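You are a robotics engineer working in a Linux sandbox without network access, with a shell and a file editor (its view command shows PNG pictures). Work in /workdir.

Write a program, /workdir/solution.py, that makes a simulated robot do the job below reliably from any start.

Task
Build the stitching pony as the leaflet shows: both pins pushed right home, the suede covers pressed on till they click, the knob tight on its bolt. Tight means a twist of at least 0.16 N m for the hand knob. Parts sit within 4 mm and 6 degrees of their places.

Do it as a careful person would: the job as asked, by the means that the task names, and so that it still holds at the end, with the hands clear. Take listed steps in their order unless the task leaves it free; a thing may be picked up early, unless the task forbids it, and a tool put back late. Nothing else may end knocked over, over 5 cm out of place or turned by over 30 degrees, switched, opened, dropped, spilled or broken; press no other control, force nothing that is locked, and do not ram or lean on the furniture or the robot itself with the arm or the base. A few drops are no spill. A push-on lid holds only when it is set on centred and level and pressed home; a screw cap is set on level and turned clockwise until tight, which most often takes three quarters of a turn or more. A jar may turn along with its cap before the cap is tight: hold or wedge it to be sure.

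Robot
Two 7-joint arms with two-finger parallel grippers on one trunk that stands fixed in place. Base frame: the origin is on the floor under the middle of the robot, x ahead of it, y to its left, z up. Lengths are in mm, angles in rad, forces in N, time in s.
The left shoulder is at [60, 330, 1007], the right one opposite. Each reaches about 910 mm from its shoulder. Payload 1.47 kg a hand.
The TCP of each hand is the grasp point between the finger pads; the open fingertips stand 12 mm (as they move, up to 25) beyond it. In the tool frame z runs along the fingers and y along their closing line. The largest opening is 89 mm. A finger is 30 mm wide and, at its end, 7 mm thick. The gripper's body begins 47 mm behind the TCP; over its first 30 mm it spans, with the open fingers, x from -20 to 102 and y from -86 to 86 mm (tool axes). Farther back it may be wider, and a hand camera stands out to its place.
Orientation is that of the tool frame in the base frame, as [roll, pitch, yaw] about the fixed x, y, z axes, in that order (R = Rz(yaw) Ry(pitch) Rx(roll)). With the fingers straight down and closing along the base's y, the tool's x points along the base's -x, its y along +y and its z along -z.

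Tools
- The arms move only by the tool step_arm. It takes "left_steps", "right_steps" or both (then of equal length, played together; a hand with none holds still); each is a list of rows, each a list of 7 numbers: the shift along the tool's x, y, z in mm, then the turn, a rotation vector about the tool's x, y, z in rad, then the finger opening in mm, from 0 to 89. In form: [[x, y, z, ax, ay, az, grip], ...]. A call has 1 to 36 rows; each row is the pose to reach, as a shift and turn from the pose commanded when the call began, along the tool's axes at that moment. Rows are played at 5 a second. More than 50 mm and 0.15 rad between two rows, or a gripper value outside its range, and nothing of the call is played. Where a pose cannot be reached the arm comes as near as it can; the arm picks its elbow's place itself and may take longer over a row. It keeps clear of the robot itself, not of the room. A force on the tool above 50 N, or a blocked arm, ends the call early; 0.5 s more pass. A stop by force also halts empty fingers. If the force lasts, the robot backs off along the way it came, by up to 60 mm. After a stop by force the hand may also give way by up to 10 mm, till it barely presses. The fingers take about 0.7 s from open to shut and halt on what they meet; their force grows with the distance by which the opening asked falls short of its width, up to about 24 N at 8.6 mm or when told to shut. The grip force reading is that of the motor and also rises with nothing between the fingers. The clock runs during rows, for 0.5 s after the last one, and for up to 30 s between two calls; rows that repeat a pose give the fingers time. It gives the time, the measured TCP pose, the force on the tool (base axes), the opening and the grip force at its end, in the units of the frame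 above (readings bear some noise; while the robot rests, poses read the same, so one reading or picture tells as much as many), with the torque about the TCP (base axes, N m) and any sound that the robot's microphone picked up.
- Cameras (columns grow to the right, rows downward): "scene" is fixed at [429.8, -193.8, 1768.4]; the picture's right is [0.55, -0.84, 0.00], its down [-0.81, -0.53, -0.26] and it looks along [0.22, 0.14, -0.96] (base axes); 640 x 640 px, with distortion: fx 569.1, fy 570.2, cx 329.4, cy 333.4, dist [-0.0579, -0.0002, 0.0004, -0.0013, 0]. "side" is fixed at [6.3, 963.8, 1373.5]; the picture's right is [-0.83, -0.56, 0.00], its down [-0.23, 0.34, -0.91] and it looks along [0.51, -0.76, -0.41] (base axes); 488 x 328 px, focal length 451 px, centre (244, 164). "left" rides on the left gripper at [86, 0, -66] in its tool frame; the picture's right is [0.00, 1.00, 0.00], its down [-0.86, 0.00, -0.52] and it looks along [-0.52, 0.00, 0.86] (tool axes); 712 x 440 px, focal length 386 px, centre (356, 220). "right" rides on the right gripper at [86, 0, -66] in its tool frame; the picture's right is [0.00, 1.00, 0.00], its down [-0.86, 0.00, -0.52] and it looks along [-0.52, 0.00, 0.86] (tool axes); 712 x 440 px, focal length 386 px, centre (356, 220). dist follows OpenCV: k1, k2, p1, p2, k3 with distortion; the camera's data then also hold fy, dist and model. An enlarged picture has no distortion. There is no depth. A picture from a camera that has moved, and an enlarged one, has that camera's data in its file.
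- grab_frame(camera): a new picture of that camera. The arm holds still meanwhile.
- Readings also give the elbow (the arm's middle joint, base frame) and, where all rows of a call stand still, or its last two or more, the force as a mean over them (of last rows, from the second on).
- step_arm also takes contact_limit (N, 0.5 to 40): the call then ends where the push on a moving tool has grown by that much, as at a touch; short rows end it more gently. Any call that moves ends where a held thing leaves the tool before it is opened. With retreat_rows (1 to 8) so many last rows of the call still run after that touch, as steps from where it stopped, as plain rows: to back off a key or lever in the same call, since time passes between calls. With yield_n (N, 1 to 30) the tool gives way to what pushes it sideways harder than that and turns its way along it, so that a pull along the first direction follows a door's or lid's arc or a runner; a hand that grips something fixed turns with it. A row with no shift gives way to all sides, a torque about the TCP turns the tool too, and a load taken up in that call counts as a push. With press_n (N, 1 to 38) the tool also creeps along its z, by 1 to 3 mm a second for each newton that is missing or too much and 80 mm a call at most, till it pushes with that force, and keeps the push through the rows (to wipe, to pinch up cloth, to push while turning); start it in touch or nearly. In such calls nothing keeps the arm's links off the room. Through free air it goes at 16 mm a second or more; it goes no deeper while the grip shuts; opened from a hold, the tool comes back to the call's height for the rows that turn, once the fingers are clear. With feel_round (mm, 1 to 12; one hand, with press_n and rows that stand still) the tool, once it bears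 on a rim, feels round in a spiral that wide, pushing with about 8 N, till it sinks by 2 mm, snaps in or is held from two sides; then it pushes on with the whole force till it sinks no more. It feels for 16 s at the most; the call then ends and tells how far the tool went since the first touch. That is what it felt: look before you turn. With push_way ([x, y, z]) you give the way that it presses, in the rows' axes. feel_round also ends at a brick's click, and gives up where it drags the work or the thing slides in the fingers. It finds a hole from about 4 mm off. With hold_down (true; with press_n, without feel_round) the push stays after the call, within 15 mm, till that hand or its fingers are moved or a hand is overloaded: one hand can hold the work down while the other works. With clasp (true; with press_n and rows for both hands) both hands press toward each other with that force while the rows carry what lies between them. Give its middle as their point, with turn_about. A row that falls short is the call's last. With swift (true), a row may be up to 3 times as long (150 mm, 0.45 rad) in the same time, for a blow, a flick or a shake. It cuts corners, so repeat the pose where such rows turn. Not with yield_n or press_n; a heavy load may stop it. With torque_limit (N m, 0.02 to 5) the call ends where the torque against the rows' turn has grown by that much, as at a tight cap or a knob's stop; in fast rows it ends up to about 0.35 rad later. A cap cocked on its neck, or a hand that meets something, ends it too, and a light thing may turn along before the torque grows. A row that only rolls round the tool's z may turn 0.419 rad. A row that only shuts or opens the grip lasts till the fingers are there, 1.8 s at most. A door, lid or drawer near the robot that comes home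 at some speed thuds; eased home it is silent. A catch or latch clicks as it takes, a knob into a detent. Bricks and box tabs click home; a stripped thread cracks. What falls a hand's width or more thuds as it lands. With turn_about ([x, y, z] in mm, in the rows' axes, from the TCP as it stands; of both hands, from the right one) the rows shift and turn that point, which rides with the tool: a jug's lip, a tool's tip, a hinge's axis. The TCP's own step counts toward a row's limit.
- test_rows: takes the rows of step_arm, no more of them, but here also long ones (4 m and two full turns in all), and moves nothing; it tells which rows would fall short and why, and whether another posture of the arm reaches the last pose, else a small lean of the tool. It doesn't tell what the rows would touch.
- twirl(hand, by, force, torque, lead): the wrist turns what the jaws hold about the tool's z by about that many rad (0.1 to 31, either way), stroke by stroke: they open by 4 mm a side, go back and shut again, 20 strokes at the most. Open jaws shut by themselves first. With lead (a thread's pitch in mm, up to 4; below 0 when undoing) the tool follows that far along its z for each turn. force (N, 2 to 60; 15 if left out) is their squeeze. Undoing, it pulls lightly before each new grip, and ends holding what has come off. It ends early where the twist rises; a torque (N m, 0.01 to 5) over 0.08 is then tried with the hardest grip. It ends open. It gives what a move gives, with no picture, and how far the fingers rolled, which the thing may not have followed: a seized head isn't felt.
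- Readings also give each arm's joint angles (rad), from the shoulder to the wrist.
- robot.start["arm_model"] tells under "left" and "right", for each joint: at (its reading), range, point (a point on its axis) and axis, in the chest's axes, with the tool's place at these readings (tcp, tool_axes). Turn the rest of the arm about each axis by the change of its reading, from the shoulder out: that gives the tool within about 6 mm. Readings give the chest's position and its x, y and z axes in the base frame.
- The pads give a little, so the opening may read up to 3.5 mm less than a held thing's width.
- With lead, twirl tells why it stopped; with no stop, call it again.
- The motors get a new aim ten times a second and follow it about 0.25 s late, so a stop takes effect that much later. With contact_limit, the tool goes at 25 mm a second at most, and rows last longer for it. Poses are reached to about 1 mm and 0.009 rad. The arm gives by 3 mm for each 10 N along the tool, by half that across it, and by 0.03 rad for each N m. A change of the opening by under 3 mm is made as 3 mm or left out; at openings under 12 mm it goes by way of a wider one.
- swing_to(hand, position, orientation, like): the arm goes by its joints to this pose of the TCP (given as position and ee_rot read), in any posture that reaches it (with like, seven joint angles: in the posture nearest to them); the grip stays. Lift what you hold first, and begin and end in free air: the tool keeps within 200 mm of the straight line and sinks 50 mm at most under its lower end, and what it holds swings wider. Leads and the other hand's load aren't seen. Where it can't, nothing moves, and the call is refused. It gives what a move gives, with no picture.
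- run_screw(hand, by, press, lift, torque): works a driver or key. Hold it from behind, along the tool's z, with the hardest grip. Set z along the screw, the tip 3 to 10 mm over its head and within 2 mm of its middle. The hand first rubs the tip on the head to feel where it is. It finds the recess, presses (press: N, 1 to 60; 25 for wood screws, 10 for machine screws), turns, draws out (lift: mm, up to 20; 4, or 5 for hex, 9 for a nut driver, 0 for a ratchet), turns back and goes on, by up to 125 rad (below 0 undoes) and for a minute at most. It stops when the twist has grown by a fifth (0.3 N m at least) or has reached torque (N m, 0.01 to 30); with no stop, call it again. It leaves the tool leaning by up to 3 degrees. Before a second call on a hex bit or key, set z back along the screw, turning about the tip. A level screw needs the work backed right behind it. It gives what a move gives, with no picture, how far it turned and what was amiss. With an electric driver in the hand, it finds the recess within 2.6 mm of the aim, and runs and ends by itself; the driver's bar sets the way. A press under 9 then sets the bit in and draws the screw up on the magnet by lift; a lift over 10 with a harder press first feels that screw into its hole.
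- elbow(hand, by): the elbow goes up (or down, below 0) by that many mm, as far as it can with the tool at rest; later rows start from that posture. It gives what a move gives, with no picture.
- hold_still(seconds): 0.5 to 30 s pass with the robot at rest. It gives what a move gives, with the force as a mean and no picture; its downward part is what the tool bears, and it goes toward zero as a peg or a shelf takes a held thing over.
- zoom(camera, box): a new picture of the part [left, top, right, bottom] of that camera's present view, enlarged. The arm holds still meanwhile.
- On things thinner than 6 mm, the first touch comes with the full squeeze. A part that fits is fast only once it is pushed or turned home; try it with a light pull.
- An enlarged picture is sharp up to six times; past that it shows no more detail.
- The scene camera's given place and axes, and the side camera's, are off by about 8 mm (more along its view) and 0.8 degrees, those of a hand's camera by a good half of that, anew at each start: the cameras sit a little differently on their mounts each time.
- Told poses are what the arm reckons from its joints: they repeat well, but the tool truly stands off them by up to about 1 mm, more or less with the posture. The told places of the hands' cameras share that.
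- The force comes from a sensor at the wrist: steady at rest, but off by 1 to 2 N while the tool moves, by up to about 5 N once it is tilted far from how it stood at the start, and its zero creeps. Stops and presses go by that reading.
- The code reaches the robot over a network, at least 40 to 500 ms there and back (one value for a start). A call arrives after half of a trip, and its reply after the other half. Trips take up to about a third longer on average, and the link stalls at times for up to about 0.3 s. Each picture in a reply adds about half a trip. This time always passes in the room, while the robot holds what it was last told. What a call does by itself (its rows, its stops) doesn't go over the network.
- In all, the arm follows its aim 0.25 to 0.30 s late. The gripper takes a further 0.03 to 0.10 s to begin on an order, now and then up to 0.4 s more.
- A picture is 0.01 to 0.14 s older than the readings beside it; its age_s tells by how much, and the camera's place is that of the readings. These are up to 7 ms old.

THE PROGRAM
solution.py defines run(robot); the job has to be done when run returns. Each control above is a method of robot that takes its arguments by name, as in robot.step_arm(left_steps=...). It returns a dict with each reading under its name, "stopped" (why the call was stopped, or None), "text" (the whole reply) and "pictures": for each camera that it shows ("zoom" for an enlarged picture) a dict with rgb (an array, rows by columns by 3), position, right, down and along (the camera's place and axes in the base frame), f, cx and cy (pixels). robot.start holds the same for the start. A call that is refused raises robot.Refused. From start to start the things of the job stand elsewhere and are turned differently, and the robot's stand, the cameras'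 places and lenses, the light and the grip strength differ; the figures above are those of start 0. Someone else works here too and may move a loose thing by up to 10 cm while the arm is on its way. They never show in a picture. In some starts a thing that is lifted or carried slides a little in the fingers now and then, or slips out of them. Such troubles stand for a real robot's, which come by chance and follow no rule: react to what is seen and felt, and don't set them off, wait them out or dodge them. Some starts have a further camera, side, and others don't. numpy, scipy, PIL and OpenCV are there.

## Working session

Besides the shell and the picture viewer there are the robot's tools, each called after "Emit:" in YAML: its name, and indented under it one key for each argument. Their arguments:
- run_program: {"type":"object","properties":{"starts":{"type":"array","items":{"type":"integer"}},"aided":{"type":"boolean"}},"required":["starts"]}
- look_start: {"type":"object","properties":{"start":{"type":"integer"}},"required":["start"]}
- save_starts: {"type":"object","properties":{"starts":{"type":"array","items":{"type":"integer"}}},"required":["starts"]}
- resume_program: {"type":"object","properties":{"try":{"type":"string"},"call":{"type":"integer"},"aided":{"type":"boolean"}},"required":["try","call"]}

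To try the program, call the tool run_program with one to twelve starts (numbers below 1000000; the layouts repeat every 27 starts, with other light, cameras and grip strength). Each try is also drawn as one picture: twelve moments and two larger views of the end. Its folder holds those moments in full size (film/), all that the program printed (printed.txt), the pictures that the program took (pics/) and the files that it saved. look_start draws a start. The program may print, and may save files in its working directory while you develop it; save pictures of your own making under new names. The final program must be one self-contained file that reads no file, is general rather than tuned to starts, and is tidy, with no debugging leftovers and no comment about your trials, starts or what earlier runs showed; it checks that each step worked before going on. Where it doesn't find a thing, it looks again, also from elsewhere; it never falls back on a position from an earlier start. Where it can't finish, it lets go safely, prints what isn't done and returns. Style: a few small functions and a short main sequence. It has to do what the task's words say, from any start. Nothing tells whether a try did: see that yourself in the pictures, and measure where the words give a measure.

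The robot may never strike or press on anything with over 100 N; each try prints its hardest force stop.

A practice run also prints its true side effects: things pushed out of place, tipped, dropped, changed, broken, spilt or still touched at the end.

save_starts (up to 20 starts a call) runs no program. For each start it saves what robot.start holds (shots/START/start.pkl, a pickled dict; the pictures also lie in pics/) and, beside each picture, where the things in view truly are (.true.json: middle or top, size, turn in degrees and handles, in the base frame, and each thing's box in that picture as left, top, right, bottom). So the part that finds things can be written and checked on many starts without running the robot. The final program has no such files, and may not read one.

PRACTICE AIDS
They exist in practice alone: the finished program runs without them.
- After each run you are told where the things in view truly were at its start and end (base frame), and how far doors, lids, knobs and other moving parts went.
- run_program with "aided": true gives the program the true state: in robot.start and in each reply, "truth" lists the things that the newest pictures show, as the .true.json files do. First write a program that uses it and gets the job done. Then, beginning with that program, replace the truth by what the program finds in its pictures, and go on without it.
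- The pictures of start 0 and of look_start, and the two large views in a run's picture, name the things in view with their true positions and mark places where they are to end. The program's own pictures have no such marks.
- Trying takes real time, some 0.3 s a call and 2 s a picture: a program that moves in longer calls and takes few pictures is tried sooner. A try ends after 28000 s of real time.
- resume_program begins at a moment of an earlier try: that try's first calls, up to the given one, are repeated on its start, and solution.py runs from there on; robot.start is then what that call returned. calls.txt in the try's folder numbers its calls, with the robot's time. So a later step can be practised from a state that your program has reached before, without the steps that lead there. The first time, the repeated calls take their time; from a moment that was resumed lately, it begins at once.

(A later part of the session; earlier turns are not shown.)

Emit:
run_program:
  starts: [2,3,5,8,10,11,12,13]
  aided: true

```text
start 2: the program ran to its end; ended at 1687 s after 1073 calls; force stops 0; side effects: none; picture: runs/037_start2/film.png
truly, at the start (base frame, mm): pony base middle [613.0, -114.0, 769.0], turned -96.0 degrees; spacer block middle [721.0, -246.0, 768.0], turned 60.0 degrees; pony jaw middle [646.0, 235.0, 844.0], turned -98.0 degrees; red headed pin middle [535.0, 236.0, 765.0], turned 170.0 degrees; pony jaw middle [511.0, 152.0, 844.0], turned 119.0 degrees; red headed pin middle [490.0, -433.0, 765.0], turned 178.0 degrees; carriage bolt middle [460.0, 207.0, 765.0], turned 59.0 degrees; wide washer middle [570.0, -315.0, 763.0], turned -180.0 degrees; reel post middle [570.0, -470.0, 784.0], turned 90.0 degrees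; waxed thread reel middle [670.0, -470.0, 772.0], turned 90.0 degrees; round wax cake middle [654.0, -387.0, 762.0], turned -31.0 degrees; suede jaw cover middle [739.0, 10.0, 747.0], turned 3.0 degrees; suede jaw cover middle [541.0, 100.0, 761.0], turned -98.0 degrees; hand knob middle [554.0, -397.0, 762.0], turned 45.0 degrees; pony parts board middle [585.0, -390.0, 754.0], turned -90.0 degrees; jaw board middle [553.0, 185.0, 758.0], turned -98.0 degrees
truly, at the end (base frame, mm): pony base middle [509.0, -115.0, 769.0], turned -91.0 degrees; spacer block middle [509.0, -115.0, 786.0], turned -91.0 degrees; pony jaw middle [509.0, -99.0, 861.0], turned -91.0 degrees; red headed pin middle [520.0, -97.0, 782.0], turned 179.0 degrees; pony jaw middle [509.0, -131.0, 861.0], turned 89.0 degrees; red headed pin middle [496.0, -135.0, 782.0], turned 179.0 degrees; carriage bolt middle [509.0, -120.0, 864.0], turned -91.0 degrees; wide washer middle [508.0, -150.0, 863.0], turned -179.0 degrees; reel post middle [510.0, -15.0, 781.0], turned -36.0 degrees; waxed thread reel middle [510.0, -15.0, 781.0], turned 53.0 degrees; round wax cake middle [508.0, -215.0, 759.0], turned 54.0 degrees; suede jaw cover middle [509.0, -124.0, 949.0], turned 89.0 degrees; suede jaw cover middle [509.0, -107.0, 949.0], turned 89.0 degrees; hand knob middle [508.0, -166.0, 863.0], turned -179.0 degrees
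Starting this step afresh: the bolt doesn't go in
Starting this step afresh: the bolt doesn't go in
Starting this step afresh: the left arm was stopped: a pose was out of reach
The pony is built.
cpu 260 MB 228

start 3: the program ran to its end; ended at 1575 s after 784 calls; force stops 0; side effects: none; picture: runs/037_start3/film.png
truly, at the start (base frame, mm): pony base middle [708.0, -38.0, 769.0], turned -146.0 degrees; spacer block middle [817.0, -246.0, 777.0], turned -172.0 degrees; pony jaw middle [768.0, 283.0, 844.0], turned -90.0 degrees; red headed pin middle [658.0, 268.0, 765.0], turned 179.0 degrees; pony jaw middle [708.0, 199.0, 844.0], turned 145.0 degrees; red headed pin middle [571.0, -333.0, 765.0], turned 166.0 degrees; carriage bolt middle [589.0, 228.0, 765.0], turned 16.0 degrees; wide washer middle [675.0, -236.0, 763.0], turned 167.0 degrees; reel post middle [641.0, -387.0, 784.0], turned 77.0 degrees; waxed thread reel middle [697.0, -375.0, 772.0], turned -32.0 degrees; round wax cake middle [756.0, -331.0, 762.0], turned 77.0 degrees; suede jaw cover middle [858.0, 204.0, 747.0], turned -147.0 degrees; suede jaw cover middle [684.0, 135.0, 761.0], turned -90.0 degrees; hand knob middle [659.0, -309.0, 762.0], turned 77.0 degrees; jaw board middle [684.0, 220.0, 758.0], turned -90.0 degrees
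truly, at the end (base frame, mm): pony base middle [715.0, -49.0, 769.0], turned -92.0 degrees; spacer block middle [715.0, -49.0, 786.0], turned -92.0 degrees; pony jaw middle [716.0, -33.0, 861.0], turned -92.0 degrees; red headed pin middle [728.0, -32.0, 782.0], turned 99.0 degrees; pony jaw middle [714.0, -66.0, 861.0], turned 88.0 degrees; red headed pin middle [702.0, -66.0, 782.0], turned 154.0 degrees; carriage bolt middle [714.0, -54.0, 864.0], turned 177.0 degrees; wide washer middle [713.0, -84.0, 863.0], turned 177.0 degrees; reel post middle [718.0, 51.0, 781.0], turned 157.0 degrees; waxed thread reel middle [719.0, 50.0, 781.0], turned -14.0 degrees; round wax cake middle [712.0, -148.0, 759.0], turned -138.0 degrees; suede jaw cover middle [715.0, -58.0, 949.0], turned -92.0 degrees; suede jaw cover middle [715.0, -42.0, 948.0], turned -92.0 degrees; hand knob middle [712.0, -101.0, 863.0], turned 175.0 degrees
The pony is built.
cpu 183 MB 230

start 5: the program ran to its end; ended at 1316 s after 745 calls; force stops 0; side effects: none; picture: runs/037_start5/film.png
truly, at the start (base frame, mm): pony base middle [703.0, -98.0, 769.0], turned -180.0 degrees; spacer block middle [744.0, -236.0, 755.0], turned 121.0 degrees; pony jaw middle [724.0, 294.0, 777.0], turned -79.0 degrees; red headed pin middle [597.0, 227.0, 765.0], turned -171.0 degrees; pony jaw middle [719.0, 174.0, 844.0], turned -79.0 degrees; red headed pin middle [548.0, -425.0, 765.0], turned 174.0 degrees; carriage bolt middle [535.0, 176.0, 765.0], turned 23.0 degrees; wide washer middle [637.0, -313.0, 763.0], turned 176.0 degrees; reel post middle [625.0, -468.0, 784.0], turned 86.0 degrees; waxed thread reel middle [725.0, -475.0, 772.0], turned 86.0 degrees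; round wax cake middle [672.0, -442.0, 762.0], turned 95.0 degrees; suede jaw cover middle [788.0, 69.0, 752.0], turned -13.0 degrees; suede jaw cover middle [646.0, 101.0, 761.0], turned -79.0 degrees; hand knob middle [660.0, -367.0, 762.0], turned 58.0 degrees; jaw board middle [630.0, 185.0, 758.0], turned -79.0 degrees; pony parts board middle [646.0, -389.0, 754.0], turned -94.0 degrees
truly, at the end (base frame, mm): pony base middle [550.0, -106.0, 769.0], turned -92.0 degrees; spacer block middle [550.0, -106.0, 786.0], turned -92.0 degrees; pony jaw middle [550.0, -90.0, 861.0], turned -92.0 degrees; red headed pin middle [563.0, -89.0, 782.0], turned 178.0 degrees; pony jaw middle [550.0, -122.0, 861.0], turned 88.0 degrees; red headed pin middle [538.0, -122.0, 782.0], turned -1.0 degrees; carriage bolt middle [550.0, -111.0, 864.0], turned -92.0 degrees; wide washer middle [549.0, -141.0, 863.0], turned 178.0 degrees; reel post middle [553.0, -6.0, 781.0], turned 96.0 degrees; waxed thread reel middle [553.0, -6.0, 781.0], turned -81.0 degrees; round wax cake middle [546.0, -205.0, 759.0], turned 139.0 degrees; suede jaw cover middle [550.0, -115.0, 949.0], turned -92.0 degrees; suede jaw cover middle [550.0, -99.0, 948.0], turned -92.0 degrees; hand knob middle [548.0, -158.0, 863.0], turned 0.0 degrees
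The pony is built.
cpu 170 MB 229

start 8: the program ran to its end; ended at 1432 s after 891 calls; force stops 0; side effects: none; picture: runs/037_start8/film.png
truly, at the start (base frame, mm): pony base middle [610.0, -43.0, 769.0], turned -11.0 degrees; spacer block middle [698.0, -224.0, 777.0], turned -17.0 degrees; pony jaw middle [664.0, 327.0, 844.0], turned -83.0 degrees; red headed pin middle [557.0, 298.0, 765.0], turned -175.0 degrees; pony jaw middle [604.0, 304.0, 758.0], turned 99.0 degrees; red headed pin middle [491.0, -382.0, 765.0], turned 178.0 degrees; carriage bolt middle [492.0, 251.0, 765.0], turned 59.0 degrees; wide washer middle [571.0, -264.0, 763.0], turned -180.0 degrees; reel post middle [571.0, -419.0, 784.0], turned 90.0 degrees; waxed thread reel middle [671.0, -419.0, 772.0], turned 90.0 degrees; round wax cake middle [671.0, -339.0, 762.0], turned 90.0 degrees; suede jaw cover middle [745.0, 151.0, 752.0], turned -11.0 degrees; suede jaw cover middle [599.0, 169.0, 761.0], turned -83.0 degrees; hand knob middle [592.0, -368.0, 762.0], turned -137.0 degrees; jaw board middle [588.0, 254.0, 758.0], turned -83.0 degrees; pony parts board middle [586.0, -339.0, 754.0], turned -90.0 degrees
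truly, at the end (base frame, mm): pony base middle [507.0, -49.0, 769.0], turned -90.0 degrees; spacer block middle [507.0, -49.0, 786.0], turned -90.0 degrees; pony jaw middle [507.0, -33.0, 861.0], turned -90.0 degrees; red headed pin middle [519.0, -32.0, 782.0], turned -180.0 degrees; pony jaw middle [507.0, -65.0, 861.0], turned 90.0 degrees; red headed pin middle [495.0, -67.0, 782.0], turned -180.0 degrees; carriage bolt middle [507.0, -54.0, 864.0], turned -90.0 degrees; wide washer middle [507.0, -84.0, 863.0], turned 176.0 degrees; reel post middle [507.0, 51.0, 781.0], turned 61.0 degrees; waxed thread reel middle [507.0, 50.0, 781.0], turned 74.0 degrees; round wax cake middle [507.0, -150.0, 759.0], turned -171.0 degrees; suede jaw cover middle [507.0, -58.0, 949.0], turned 90.0 degrees; suede jaw cover middle [507.0, -41.0, 949.0], turned -90.0 degrees; hand knob middle [507.0, -100.0, 863.0], turned 178.0 degrees
Starting this step afresh: the jaw slipped out of the left hand
Starting this step afresh: the washer isn't home
Starting this step afresh: the washer isn't home
The pony is built.
cpu 211 MB 226

start 10: the program ran to its end; ended at 1356 s after 933 calls; force stops 0; side effects: none; picture: runs/037_start10/film.png
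truly, at the start (base frame, mm): pony base middle [706.0, -23.0, 769.0], turned -157.0 degrees; spacer block middle [842.0, -200.0, 768.0], turned -92.0 degrees; pony jaw middle [595.0, 168.0, 757.0], turned 54.0 degrees; red headed pin middle [647.0, 349.0, 765.0], turned 176.0 degrees; pony jaw middle [753.0, 270.0, 844.0], turned -93.0 degrees; red headed pin middle [590.0, -333.0, 765.0], turned 178.0 degrees; carriage bolt middle [575.0, 314.0, 765.0], turned -15.0 degrees; wide washer middle [670.0, -215.0, 763.0], turned -180.0 degrees; reel post middle [670.0, -370.0, 784.0], turned 90.0 degrees; waxed thread reel middle [715.0, -359.0, 772.0], turned 19.0 degrees; round wax cake middle [637.0, -332.0, 762.0], turned 2.0 degrees; suede jaw cover middle [791.0, 167.0, 754.0], turned -92.0 degrees; suede jaw cover middle [599.0, 250.0, 756.0], turned -39.0 degrees; hand knob middle [712.0, -294.0, 762.0], turned 60.0 degrees; jaw board middle [670.0, 300.0, 758.0], turned -92.0 degrees
truly, at the end (base frame, mm): pony base middle [628.0, -27.0, 769.0], turned -101.0 degrees; spacer block middle [628.0, -27.0, 786.0], turned -101.0 degrees; pony jaw middle [625.0, -43.0, 861.0], turned 79.0 degrees; red headed pin middle [642.0, -13.0, 782.0], turned 170.0 degrees; pony jaw middle [631.0, -11.0, 861.0], turned -101.0 degrees; red headed pin middle [612.0, -41.0, 782.0], turned -11.0 degrees; carriage bolt middle [627.0, -31.0, 864.0], turned 169.0 degrees; wide washer middle [621.0, -61.0, 863.0], turned 169.0 degrees; reel post middle [647.0, 71.0, 781.0], turned 23.0 degrees; waxed thread reel middle [646.0, 70.0, 781.0], turned 5.0 degrees; round wax cake middle [609.0, -126.0, 759.0], turned 109.0 degrees; suede jaw cover middle [629.0, -19.0, 949.0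], turned 79.0 degrees; suede jaw cover middle [626.0, -35.0, 949.0], turned 79.0 degrees; hand knob middle [618.0, -77.0, 863.0], turned 167.0 degrees
Starting this step afresh: the bolt doesn't go in
The pony is built.
cpu 208 MB 224

start 11: the program ran to its end; ended at 1156 s after 752 calls; force stops 0; side effects: none; picture: runs/037_start11/film.png
truly, at the start (base frame, mm): pony base middle [670.0, -127.0, 769.0], turned -38.0 degrees; spacer block middle [763.0, -308.0, 768.0], turned -98.0 degrees; pony jaw middle [721.0, 307.0, 753.0], turned -18.0 degrees; red headed pin middle [567.0, 317.0, 753.0], turned -65.0 degrees; pony jaw middle [631.0, 196.0, 844.0], turned -18.0 degrees; red headed pin middle [490.0, -433.0, 765.0], turned 178.0 degrees; carriage bolt middle [509.0, 211.0, 765.0], turned -22.0 degrees; wide washer middle [570.0, -315.0, 763.0], turned -180.0 degrees; reel post middle [570.0, -470.0, 784.0], turned 90.0 degrees; waxed thread reel middle [656.0, -378.0, 772.0], turned 180.0 degrees; round wax cake middle [611.0, -450.0, 762.0], turned -70.0 degrees; suede jaw cover middle [744.0, 91.0, 753.0], turned -3.0 degrees; suede jaw cover middle [608.0, 72.0, 755.0], turned -93.0 degrees; hand knob middle [582.0, -356.0, 762.0], turned -175.0 degrees; jaw board middle [604.0, 198.0, 758.0], turned -93.0 degrees; pony parts board middle [585.0, -390.0, 754.0], turned -90.0 degrees
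truly, at the end (base frame, mm): pony base middle [507.0, -102.0, 769.0], turned -92.0 degrees; spacer block middle [507.0, -102.0, 786.0], turned -92.0 degrees; pony jaw middle [507.0, -86.0, 861.0], turned -92.0 degrees; red headed pin middle [519.0, -85.0, 782.0], turned -3.0 degrees; pony jaw middle [507.0, -118.0, 861.0], turned 88.0 degrees; red headed pin middle [494.0, -118.0, 782.0], turned -2.0 degrees; carriage bolt middle [507.0, -107.0, 864.0], turned -92.0 degrees; wide washer middle [506.0, -137.0, 863.0], turned 179.0 degrees; reel post middle [510.0, -2.0, 781.0], turned 105.0 degrees; waxed thread reel middle [509.0, -2.0, 781.0], turned 170.0 degrees; round wax cake middle [505.0, -202.0, 759.0], turned -25.0 degrees; suede jaw cover middle [507.0, -110.0, 949.0], turned 88.0 degrees; suede jaw cover middle [507.0, -95.0, 948.0], turned 88.0 degrees; hand knob middle [506.0, -154.0, 863.0], turned 178.0 degrees
Starting this step afresh: the washer isn't home
Starting this step afresh: the knob isn't home
The pony is built.
cpu 169 MB 227

start 12: the program ran to its end; ended at 1254 s after 782 calls; force stops 0; side effects: none; picture: runs/037_start12/film.png
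truly, at the start (base frame, mm): pony base middle [663.0, -117.0, 769.0], turned 7.0 degrees; spacer block middle [736.0, -221.0, 768.0], turned -153.0 degrees; pony jaw middle [634.0, 166.0, 769.0], turned 177.0 degrees; red headed pin middle [611.0, 189.0, 765.0], turned 0.0 degrees; pony jaw middle [720.0, 113.0, 844.0], turned -90.0 degrees; red headed pin middle [531.0, -458.0, 765.0], turned 177.0 degrees; carriage bolt middle [540.0, 149.0, 765.0], turned 135.0 degrees; wide washer middle [613.0, -341.0, 763.0], turned 180.0 degrees; reel post middle [611.0, -496.0, 784.0], turned 89.0 degrees; waxed thread reel middle [711.0, -498.0, 772.0], turned 89.0 degrees; round wax cake middle [702.0, -423.0, 762.0], turned -23.0 degrees; suede jaw cover middle [799.0, 86.0, 747.0], turned 108.0 degrees; suede jaw cover middle [673.0, 47.0, 756.0], turned 164.0 degrees; hand knob middle [592.0, -446.0, 762.0], turned 75.0 degrees; jaw board middle [635.0, 140.0, 758.0], turned -90.0 degrees; pony parts board middle [627.0, -416.0, 754.0], turned -91.0 degrees
truly, at the end (base frame, mm): pony base middle [548.0, -143.0, 769.0], turned -92.0 degrees; spacer block middle [548.0, -143.0, 786.0], turned -91.0 degrees; pony jaw middle [548.0, -159.0, 861.0], turned 89.0 degrees; red headed pin middle [561.0, -126.0, 782.0], turned 102.0 degrees; pony jaw middle [548.0, -127.0, 861.0], turned -91.0 degrees; red headed pin middle [535.0, -159.0, 782.0], turned -3.0 degrees; carriage bolt middle [548.0, -148.0, 864.0], turned 179.0 degrees; wide washer middle [548.0, -178.0, 863.0], turned -180.0 degrees; reel post middle [551.0, -42.0, 781.0], turned 103.0 degrees; waxed thread reel middle [552.0, -42.0, 781.0], turned 83.0 degrees; round wax cake middle [544.0, -243.0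, 759.0], turned 90.0 degrees; suede jaw cover middle [548.0, -151.0, 949.0], turned -91.0 degrees; suede jaw cover middle [548.0, -135.0, 949.0], turned 89.0 degrees; hand knob middle [548.0, -195.0, 863.0], turned -179.0 degrees
The pony is built.
cpu 190 MB 231

start 13: the program ran to its end; ended at 1099 s after 700 calls; force stops 0; side effects: none; picture: runs/037_start13/film.png
truly, at the start (base frame, mm): pony base middle [605.0, 61.0, 769.0], turned 177.0 degrees; spacer block middle [716.0, -78.0, 768.0], turned 56.0 degrees; pony jaw middle [701.0, 312.0, 753.0], turned 0.0 degrees; red headed pin middle [560.0, 338.0, 765.0], turned 178.0 degrees; pony jaw middle [565.0, 254.0, 844.0], turned -62.0 degrees; red headed pin middle [471.0, -332.0, 765.0], turned 176.0 degrees; carriage bolt middle [490.0, 299.0, 765.0], turned -112.0 degrees; wide washer middle [555.0, -217.0, 763.0], turned 178.0 degrees; reel post middle [549.0, -372.0, 784.0], turned 88.0 degrees; waxed thread reel middle [594.0, -374.0, 772.0], turned 124.0 degrees; round wax cake middle [654.0, -260.0, 762.0], turned 12.0 degrees; suede jaw cover middle [728.0, 205.0, 754.0], turned 0.0 degrees; suede jaw cover middle [527.0, 185.0, 756.0], turned 33.0 degrees; hand knob middle [588.0, -301.0, 762.0], turned 106.0 degrees; pony parts board middle [567.0, -292.0, 754.0], turned -92.0 degrees; jaw board middle [585.0, 290.0, 758.0], turned -90.0 degrees
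truly, at the end (base frame, mm): pony base middle [517.0, 0.0, 769.0], turned -90.0 degrees; spacer block middle [517.0, 0.0, 786.0], turned 90.0 degrees; pony jaw middle [517.0, 16.0, 861.0], turned -90.0 degrees; red headed pin middle [529.0, 17.0, 782.0], turned 180.0 degrees; pony jaw middle [517.0, -16.0, 861.0], turned 90.0 degrees; red headed pin middle [504.0, -17.0, 782.0], turned 0.0 degrees; carriage bolt middle [517.0, -5.0, 864.0], turned -90.0 degrees; wide washer middle [938.0, -318.0, 754.0], turned 143.0 degrees; reel post middle [549.0, -372.0, 784.0], turned 88.0 degrees; waxed thread reel middle [594.0, -374.0, 772.0], turned 124.0 degrees; round wax cake middle [654.0, -260.0, 762.0], turned 12.0 degrees; suede jaw cover middle [517.0, 8.0, 949.0], turned 90.0 degrees; suede jaw cover middle [517.0, -8.0, 949.0], turned 90.0 degrees; hand knob middle [588.0, -301.0, 762.0], turned 106.0 degrees; pony parts board middle [567.0, -292.0, 754.0], turned -92.0 degrees; jaw board middle [584.0, 291.0, 758.0], turned -90.0 degrees
Starting this step afresh: the left arm was stopped: stopped (right hand): the held thing left the tool; the commanded pose is now the measured one
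Starting this step afresh: the washer slipped out of the right hand
Starting this step afresh: no hand can get at the washer
Starting this step afresh: no hand can get at the washer
Starting this step afresh: no hand can get at the washer
Starting this step afresh: no hand can get at the washer
Starting this step afresh: no hand can get at the washer
DEV STOP
cpu 196 MB 246
```

```bash
cd /workdir; wc -l src/*.py; ls runs | tail -12
```

```text
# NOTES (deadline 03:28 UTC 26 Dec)
Leaflet order: 1 base; 2 spacer into socket middle (holes low, along base axis); 3 two jaws (bent inward); 4 two pins from opposite ends;
5 two covers; 6 bolt from the post-hole end ("left"); 7 washer; 8 knob (hub first); 9 wax into recess + post into small hole; 10 reel on post.
Layouts (27): base any yaw; jaws standing/leaning/lying on things; covers lying; spacer sometimes lying; pins sometimes off cradle.
shots/0..19,27,28 saved (layouts 20..26 kept unseen so far). Table z=740, boards' top 749.
Table axis-aligned, 1350x800; right wall y = (mid between boards) - 675 +-15 (worst -620); leaflet = A-frame 420 wide, foot x 750-920, yaw +-15.
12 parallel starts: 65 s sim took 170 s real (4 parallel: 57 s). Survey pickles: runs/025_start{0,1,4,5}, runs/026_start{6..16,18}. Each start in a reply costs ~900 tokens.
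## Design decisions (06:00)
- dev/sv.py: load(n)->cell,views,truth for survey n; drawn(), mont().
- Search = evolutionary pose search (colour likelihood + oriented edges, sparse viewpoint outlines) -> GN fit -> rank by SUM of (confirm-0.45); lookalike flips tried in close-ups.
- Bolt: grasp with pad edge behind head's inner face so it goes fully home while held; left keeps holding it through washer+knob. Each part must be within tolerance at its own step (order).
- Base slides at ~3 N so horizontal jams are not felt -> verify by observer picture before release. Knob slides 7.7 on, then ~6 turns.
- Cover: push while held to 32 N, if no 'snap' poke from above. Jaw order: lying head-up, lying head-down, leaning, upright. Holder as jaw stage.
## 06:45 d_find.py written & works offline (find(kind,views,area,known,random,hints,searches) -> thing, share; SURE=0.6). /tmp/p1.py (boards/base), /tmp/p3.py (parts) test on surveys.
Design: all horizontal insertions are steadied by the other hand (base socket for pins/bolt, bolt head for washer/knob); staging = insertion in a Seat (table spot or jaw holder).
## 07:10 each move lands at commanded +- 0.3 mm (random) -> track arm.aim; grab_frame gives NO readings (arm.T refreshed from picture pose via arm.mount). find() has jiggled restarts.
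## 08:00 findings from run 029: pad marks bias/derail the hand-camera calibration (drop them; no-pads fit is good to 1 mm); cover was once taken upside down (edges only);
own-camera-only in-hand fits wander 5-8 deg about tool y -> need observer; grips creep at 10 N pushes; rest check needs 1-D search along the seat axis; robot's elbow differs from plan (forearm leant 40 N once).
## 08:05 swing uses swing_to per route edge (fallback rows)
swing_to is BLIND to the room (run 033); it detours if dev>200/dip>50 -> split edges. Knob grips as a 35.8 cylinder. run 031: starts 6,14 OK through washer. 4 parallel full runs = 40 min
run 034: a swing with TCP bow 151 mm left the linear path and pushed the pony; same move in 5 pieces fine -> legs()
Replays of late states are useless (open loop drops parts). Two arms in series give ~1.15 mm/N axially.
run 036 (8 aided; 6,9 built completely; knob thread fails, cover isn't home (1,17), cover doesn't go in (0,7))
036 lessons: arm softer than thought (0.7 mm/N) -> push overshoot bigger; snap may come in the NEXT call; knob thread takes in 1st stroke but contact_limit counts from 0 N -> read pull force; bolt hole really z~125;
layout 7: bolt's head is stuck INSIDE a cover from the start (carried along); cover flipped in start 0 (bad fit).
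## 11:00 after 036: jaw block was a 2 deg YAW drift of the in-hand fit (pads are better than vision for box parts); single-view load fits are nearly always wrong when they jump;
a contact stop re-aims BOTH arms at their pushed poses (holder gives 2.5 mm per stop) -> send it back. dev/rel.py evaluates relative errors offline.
  238 src/a_geometry.py
  103 src/b_parts.py
  154 src/c_vision.py
  223 src/d_find.py
   84 src/e_kinematics.py
  293 src/f_arms.py
  126 src/g_grasps.py
  135 src/h_look.py
  205 src/i_seats.py
  108 src/j_hands.py
  174 src/k_fitting.py
  120 src/z_main.py
 1963 total
036_start4
036_start6
036_start7
036_start9
037_start10
037_start11
037_start12
037_start13
037_start2
037_start3
037_start5
037_start8
```

```bash
cd /workdir; cat src/a_*.py src/b_*.py
```

```text
import collections
import contextlib
import functools
import itertools

import cv2
import numpy as np
from scipy.linalg import block_diag
from scipy.sparse.csgraph import dijkstra
from scipy.spatial import ConvexHull
from scipy.spatial.distance import cdist
from scipy.spatial.transform import Rotation

# ---------------------------------------------------------------- geometry

X, Y, Z = np.eye(3)
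rad = np.radians
norm = np.linalg.norm


def unit(v):
    v = np.asarray(v, float)
    return v / np.maximum(norm(v, axis=-1, keepdims=True), 1e-12)


def pose(R=np.eye(3), p=(0, 0, 0)):
    T = np.eye(4)
    T[:3, :3], T[:3, 3] = R, p
    return T


def shift(*p):
    return pose(p=np.ravel(p))


def turn(vector, about=(0, 0, 0)):
    R = Rotation.from_rotvec(vector).as_matrix()
    return pose(R, about - R @ about)


def inv(T):
    return pose(T[:3, :3].T, -T[:3, :3].T @ T[:3, 3])


def apply(T, points):
    return np.asarray(points) @ T[:3, :3].T + T[:3, 3]


def rotvec(T):
    return Rotation.from_matrix(T[:3, :3]).as_rotvec()


def frame(z, x, p=(0, 0, 0)):
    """The pose at p with this z axis and its x axis as near to x as can be."""
    z = unit(z)
    y = unit(np.cross(z, np.asarray(x) + [1e-7, 2e-7, 3e-7]))
    return pose(np.c_[np.cross(y, z), y, z], p)


def blend(A, B, share):
    D = inv(A) @ B
    return A @ pose(turn(rotvec(D) * share)[:3, :3], D[:3, 3] * share)


def box(xs, ys, zs):
    return np.array(list(itertools.product(xs, ys, zs)), float)


def ring(radius, z, sides=24):
    a = np.arange(sides) * 2 * np.pi / sides
    return np.c_[radius * np.cos(a), radius * np.sin(a), np.full(sides, z)]


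def lathe(*profile):
    return np.vstack([ring(radius, z) for radius, z in profile])


def prism(profile, half):
    return np.array([(x, y, z) for x, z in profile for y in (-half, half)], float)


def mark(loop, normal, at):
    """The outline of a hole in the face with this normal."""
    return apply(frame(normal, Y, at), loop), np.asarray(normal, float)


def oblong(a, b):
    return np.array([(-a, -b, 0), (a, -b, 0), (a, b, 0), (-a, b, 0)], float)


class Shape:
    """A union of convex solids, with marks (outlines of holes) on their faces."""

    def __init__(self, solids, marks=(), step=3.0):
        self.hulls = [ConvexHull(s) for s in solids]
        self.planes = [np.unique(h.equations.round(5), axis=0) for h in self.hulls]
        self.corners = np.vstack(solids)
        self.low, self.high = self.corners.min(0), self.corners.max(0)
        self.middle, self.radius = (self.low + self.high) / 2, norm(self.high - self.low) / 2
        self.marks, self.step = marks, step

    def edges(self):
        """Rows of point, tangent, the normals on both sides, and how squarely both must face the eye for the edge to show."""
        lines = [line for hull in self.hulls for line in self._hull_lines(hull)]
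        edges = self._real(self._sample(lines, self.step))
        lines = [(a, b, n, n, 0.3) for loop, n in self.marks for a, b in zip(loop, np.roll(loop, 1, 0))]
        return np.vstack([edges, self._sample(lines, self.step)]) if lines else edges

    def skin(self):
        """Points spread over the surface."""
        step = max(self.step, 4.0)
        skin = np.vstack([h.points[h.vertices] for h in self.hulls] + [self._skin(h, step) for h in self.hulls])
        skin = skin[self.distance(skin) > -0.3]
        return skin[np.sort(np.unique((skin / step).round(), axis=0, return_index=True)[1])]

    @functools.cache
    def spread(self, step):
        """Points on the surface, about this far apart."""
        return self.skin[np.unique((self.skin / step).round(), axis=0, return_index=True)[1]]

    @staticmethod
    def _hull_lines(hull):
        for i, others in enumerate(hull.neighbors):
            for k, j in enumerate(others):
                n, m = hull.equations[i, :3], hull.equations[j, :3]
                if j > i and n @ m < 0.9999:
                    yield (*hull.points[np.delete(hull.simplices[i], k)], n, m, 0.12 if n @ m < 0.9 else 1)

    @staticmethod
    def _sample(lines, step):
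        rows = []
        for a, b, n, m, facing in lines:
            count = max(1, round(norm(b - a) / step))
            rows += [np.r_[a + (b - a) * (k + 0.5) / count, unit(b - a), n, m, facing] for k in range(count)]
        return np.array(rows)

    def _real(self, edges):
        """Leave out the seams where two solids meet flush."""
        p, n, m = edges[:, :3], edges[:, 6:9], edges[:, 9:12]
        cos = (n * m).sum(1, keepdims=True)
        shut_n = self.distance(p + 0.1 * n - 0.3 * unit(m - cos * n)) < 0
        shut_m = self.distance(p + 0.1 * m - 0.3 * unit(n - cos * m)) < 0
        hollow = self.distance(p + 0.3 * unit(n + m)) < 0
        return edges[~(shut_n | shut_m) | (hollow & (shut_n != shut_m))]

    @staticmethod
    def _skin(hull, step):
        points = []
        for a, b, c in hull.points[hull.simplices]:
            n = int(max(norm(b - a), norm(c - a), norm(c - b)) / step) + 1
            u, v = np.triu_indices(n + 1)
            points.append(a + np.outer(u / n, b - a) + np.outer(1 - v / n, c - a))
        return np.vstack(points)

    def distance(self, points):
        """A lower bound on the distance from the shape, below zero inside it."""
        return np.min([(planes[:, :3] @ points.T + planes[:, 3:]).max(0) for planes in self.planes], axis=0)

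    def hides(self, points, eye, margin=-0.25):
        """Whether the shape, grown by the margin, lies between each point and the eye."""
        hidden = np.zeros(len(points), bool)
        for planes in self.planes:
            a = planes[:, :3] @ points.T + planes[:, 3:] - margin
            b = (planes[:, :3] @ eye + planes[:, 3] - margin)[:, None]
            t = a / np.where(np.abs(a - b) < 1e-9, 1e-9, a - b)
            enter = np.where((a > 0) & (b <= 0), t, 0).max(0)
            leave = np.where((a <= 0) & (b > 0), t, 1).min(0)
            hidden |= (enter < leave) & ~((a > 0) & (b > 0)).any(0)
        return hidden

    def outline(self, eye):
        """The edge samples that show from the eye."""
        e = self.edges
        sight = unit(eye - e[:, :3])
        a, b = (sight * e[:, 6:9]).sum(1), (sight * e[:, 9:12]).sum(1)
        e = e[((a > 0) != (b > 0)) | (np.minimum(a, b) > e[:, 12])]
        return e[~self.hides(e[:, :3], eye)]


class Balls:
    """A union of spheres, to stand for an arm."""

    def __init__(self, centres, radii):
        self.centres, self.radii = centres, radii
        self.low, self.high = (centres - radii[:, None]).min(0), (centres + radii[:, None]).max(0)
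        self.middle, self.radius = (self.low + self.high) / 2, norm(self.high - self.low) / 2

    def distance(self, points):
        return (cdist(self.centres, points) - self.radii[:, None]).min(0)

    def hides(self, points, eye, margin=0.0):
        sight, offset = points - eye, self.centres - eye
        along = offset @ unit(sight).T
        aside = (offset**2).sum(1)[:, None] - along**2
        return ((aside < (self.radii[:, None] + margin) ** 2) & (along > 0) & (along < norm(sight, axis=1))).any(0)


class Thing:
    """A shape at a pose. A built part has its place on the base, a missing one isn't sure, one that has clicked or is threaded on is fast."""

    def __init__(self, kind, T, shape=None):
        self.kind, self.T, self.shape = kind, T, shape or SHAPES[kind]
        self.place, self.sure, self.fast = None, True, False

    @property
    def middle(self):
        return apply(self.T, self.shape.middle)

    def at(self, T):
        return Thing(self.kind, T, self.shape)

    def hides(self, points, eye, margin):
        back = inv(self.T)
        return self.shape.hides(apply(back, points), apply(back, eye), margin)


def gap(points, things, cap=30.0, table=True):
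    """How far the points are from the things and the table, up to the cap."""
    flat = points.reshape(-1, 3)
    gaps = np.minimum(flat[:, 2] - TABLE if table else np.full(len(flat), cap), cap)
    low, high = flat.min(0), flat.max(0)
    for thing in things:
        shape, middle = thing.shape, thing.middle
        if norm(np.clip(middle, low, high) - middle) < shape.radius + cap:
            local = (flat - thing.T[:3, 3]) @ thing.T[:3, :3]
            inside = np.abs(local - shape.middle) < (shape.high - shape.low) / 2 + cap
            near = np.flatnonzero(inside[:, 0] & inside[:, 1] & inside[:, 2])
            if len(near):
                gaps[near] = np.minimum(gaps[near], shape.distance(local[near]))
    return gaps.reshape(points.shape[:-1])


def carry(poses, points):
    """The points at each of the poses."""
    poses = np.asarray(poses)
    return points @ np.swapaxes(poses[..., :3, :3], -1, -2) + poses[..., None, :3, 3]


# ---------------------------------------------------------------- the parts and the gripper (mm)

TABLE = 740.0
SIDES = (1, -1)
HALF_TURN = turn(np.pi * Z)


def block(x, y, dx, dy, top, foot=9):
    return box((x - dx / 2, x + dx / 2), (y - dy / 2, y + dy / 2), (foot, top))


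def walls(x, y, outer, inner, top, foot=9):
    (a, b), (c, d) = outer, inner
    return [block(x, y + s * (b + d) / 4, a, (b - d) / 2, top, foot) for s in SIDES] + [
        block(x + s * (a + c) / 4, y, (a - c) / 2, d, top, foot) for s in SIDES]


def cradle(x, y, slot, floor):
    return [block(x, y, 8, slot + 8, floor)] + [block(x, y + s * (slot / 2 + 2), 8, 4, floor + 6, floor) for s in SIDES]


def bores(radius, x, y, z):
    return [mark(ring(radius, 0, 12), s * X, (s * x, k * y, z)) for s in SIDES for k in SIDES]


SHAPES = {
    "base": Shape(
        [block(0, 0, 260, 90, 18, 0), *walls(0, 0, (87.1, 75.5), (63.3, 50.7), 57.9, 18)]
        + [block(s * 23.55, 0, 16.2, 50.7, 25.8, 18) for s in SIDES],
        [mark(ring(5.1, 0, 12), Z, (-100, 0, 18)), mark(ring(19, 0), Z, (100, 0, 18))]
        + [mark(ring(5, 0, 12), s * k * X, (s * x, -12 * s, 43)) for s in SIDES for k, x in ((1, 43.55), (-1, 31.65))]),
    "spacer": Shape([np.r_[block(0, 0, 30, 50, 56, 4), block(0, 0, 28, 48, 0, 0)]], bores(4.8, 15, 12, 25)),
    "jaw": Shape(
        [np.r_[block(0, 0, 16, 50, 130, 4), block(0, 0, 13.4, 47.4, 0, 0)],
         prism([(-8, 130), (8, 130), (22, 164), (22, 170), (6, 170), (-8, 146)], 25),
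         np.r_[block(14, 0, 8, 48, 188.5, 170), block(14, 0, 5, 46, 190, 190)]],
        bores(4.8, 8, 12, 17) + [mark(oblong(5.3, 5.3), s * X, (s * 8, 0, 100)) for s in SIDES]),
    "pin": Shape([lathe((8, -20), (9, -19), (9, 0)), lathe((4, 0), (4, 66.5), (1.8, 74))], step=2),
    "cover": Shape([block(0, 0, 14.5, 54.5, 24.4, 0)],
                   [mark(oblong(24.4, 4.5), -Z, 0 * Z)] + [mark([26 * X, -26 * X], s * X, (s * 7.25, 0, 21.3)) for s in SIDES], step=2),
    "bolt": Shape([lathe((6, -10.8), (11, -8), (11, 0)), np.r_[block(0, 0, 10.1, 10.1, 10.8, 0), block(0, 0, 8, 8, 12, 12)],
                   lathe((4, 12), (4, 84.5), (3, 85.5))], step=2),
    "washer": Shape([lathe((13.7, -2.8), (13.7, 2.8))], [mark(ring(4.6, 0), s * Z, s * 2.8 * Z) for s in SIDES], step=2),
    "knob": Shape(
        [lathe((9.5, 0), (9.5, 10)), lathe((15.7, 10), (15.7, 27))]
        + [np.r_[ring(4, 10.1, 16), ring(4, 26.9, 16)] + p for p in ring(14, 0, 6)],
        [mark(ring(4.2, 0), Z, 27 * Z), mark(ring(4.2, 0), -Z, 0 * Z)], step=2),
    "post": Shape([lathe((4.2, 0), (5, 0.8), (5, 69.2), (4.2, 70))], step=2),
    "wax": Shape([lathe((17.5, 0), (17.9, 1), (17.9, 24), (16, 26))], step=2),
    "reel": Shape([lathe((16.8, 0), (18.5, 2.7), (18.5, 43.3), (16.8, 46))],
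                  [mark(ring(r, 0), s * Z, (23 + 23 * s) * Z) for r in (5.4, 9.2) for s in SIDES], step=2),
    "jaw board": Shape(
        [block(0, 0, 240, 260, 9, 0), *walls(-70, 85, (34, 68), (18, 52), 37), *walls(20, 85, (34, 68), (18, 52), 37),
         block(85, 85, 7, 40, 19), block(85, 0, 7, 40, 19), *cradle(-70, -25, 9, 20), *cradle(-20, -25, 9, 20),
         *cradle(-40, -95, 12, 19), *cradle(15, -95, 9, 20)], step=5),
    "parts board": Shape(
        [block(0, 0, 240, 260, 9, 0), *walls(-75, -15, (15, 37), (7, 29), 16), block(0, -15, 7, 7, 15),
         block(80, -15, 28, 28, 29), block(80, 85, 8, 8, 15), *cradle(13, -95, 9, 20), *cradle(63, -95, 9, 20)], step=5),
    "board": Shape([block(0, 0, 240, 260, 9, 0)], step=5),
    "leaflet": Shape([prism([(-141, 0), (141, 0), (0, 268)], 210)], step=12),
    "trunk": Shape([box((-200, 120), (-150, 150), (0, 1150))], step=500),
    "wall": Shape([box((-500, 1500), (-300, 0), (0, 2000))], step=500),
}


def fingertip(width):
    """How far the fingertips stand beyond the TCP: they swing forward as they shut."""
    return np.sqrt(55**2 - (width / 2 - 9) ** 2) - 30.2


@functools.cache
def fingers(width):
    tip, y, solids = fingertip(width), width / 2, []
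    for s in SIDES:
        solids += [np.vstack([box((-x, x), (s * y, s * (y + 6)), (tip - z,)) for x, z in ((11.5, 0), (14.5, 1.5), (16, 5), (16, 41))]),
                   box((-8.5, 8.5), (s * (y + 6), s * (y + 11)), (tip - 41, tip - 6)),
                   box((-14, 14), (s * (y + 3), s * (y + 20)), (tip - 56, tip - 37))]
    return Shape(solids)


@functools.cache
def palm(width):
    tip, y = fingertip(width), width / 2
    links = [np.r_[box((-14, 14), (s * (y + 3), s * (y + 34)), (tip - 68, tip - 52)),
                   box((-9, 9), (s * 15, s * (y + 41)), (-97, -78))] for s in SIDES]
    body = np.r_[box((-20, 30), (-40, 40), (-47,)), box((-26, 32), (-52, 52), (-80,)), ring(41, -150, 12)]
    camera = prism([(73, -72), (96, -59), (109, -84), (85, -100)], 15)
    strut = prism([(33, -115), (33, -128), (86, -94), (80, -85)], 6)
    wrist = np.r_[ring(41, -150, 12), ring(41, -200, 12)]
    return Shape([*links, body, camera, strut, wrist, box((-57, -28), (-18, 18), (-122, -78))], step=10)


@functools.cache
def hand_points(width, step):
    return np.r_[fingers(width).spread(step), palm(width).spread(1.6 * step + 4)]


@functools.cache
def fingertips(width):
    points = fingers(width).spread(5)
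    return points[points[:, 2] > fingertip(width) - 4]
```

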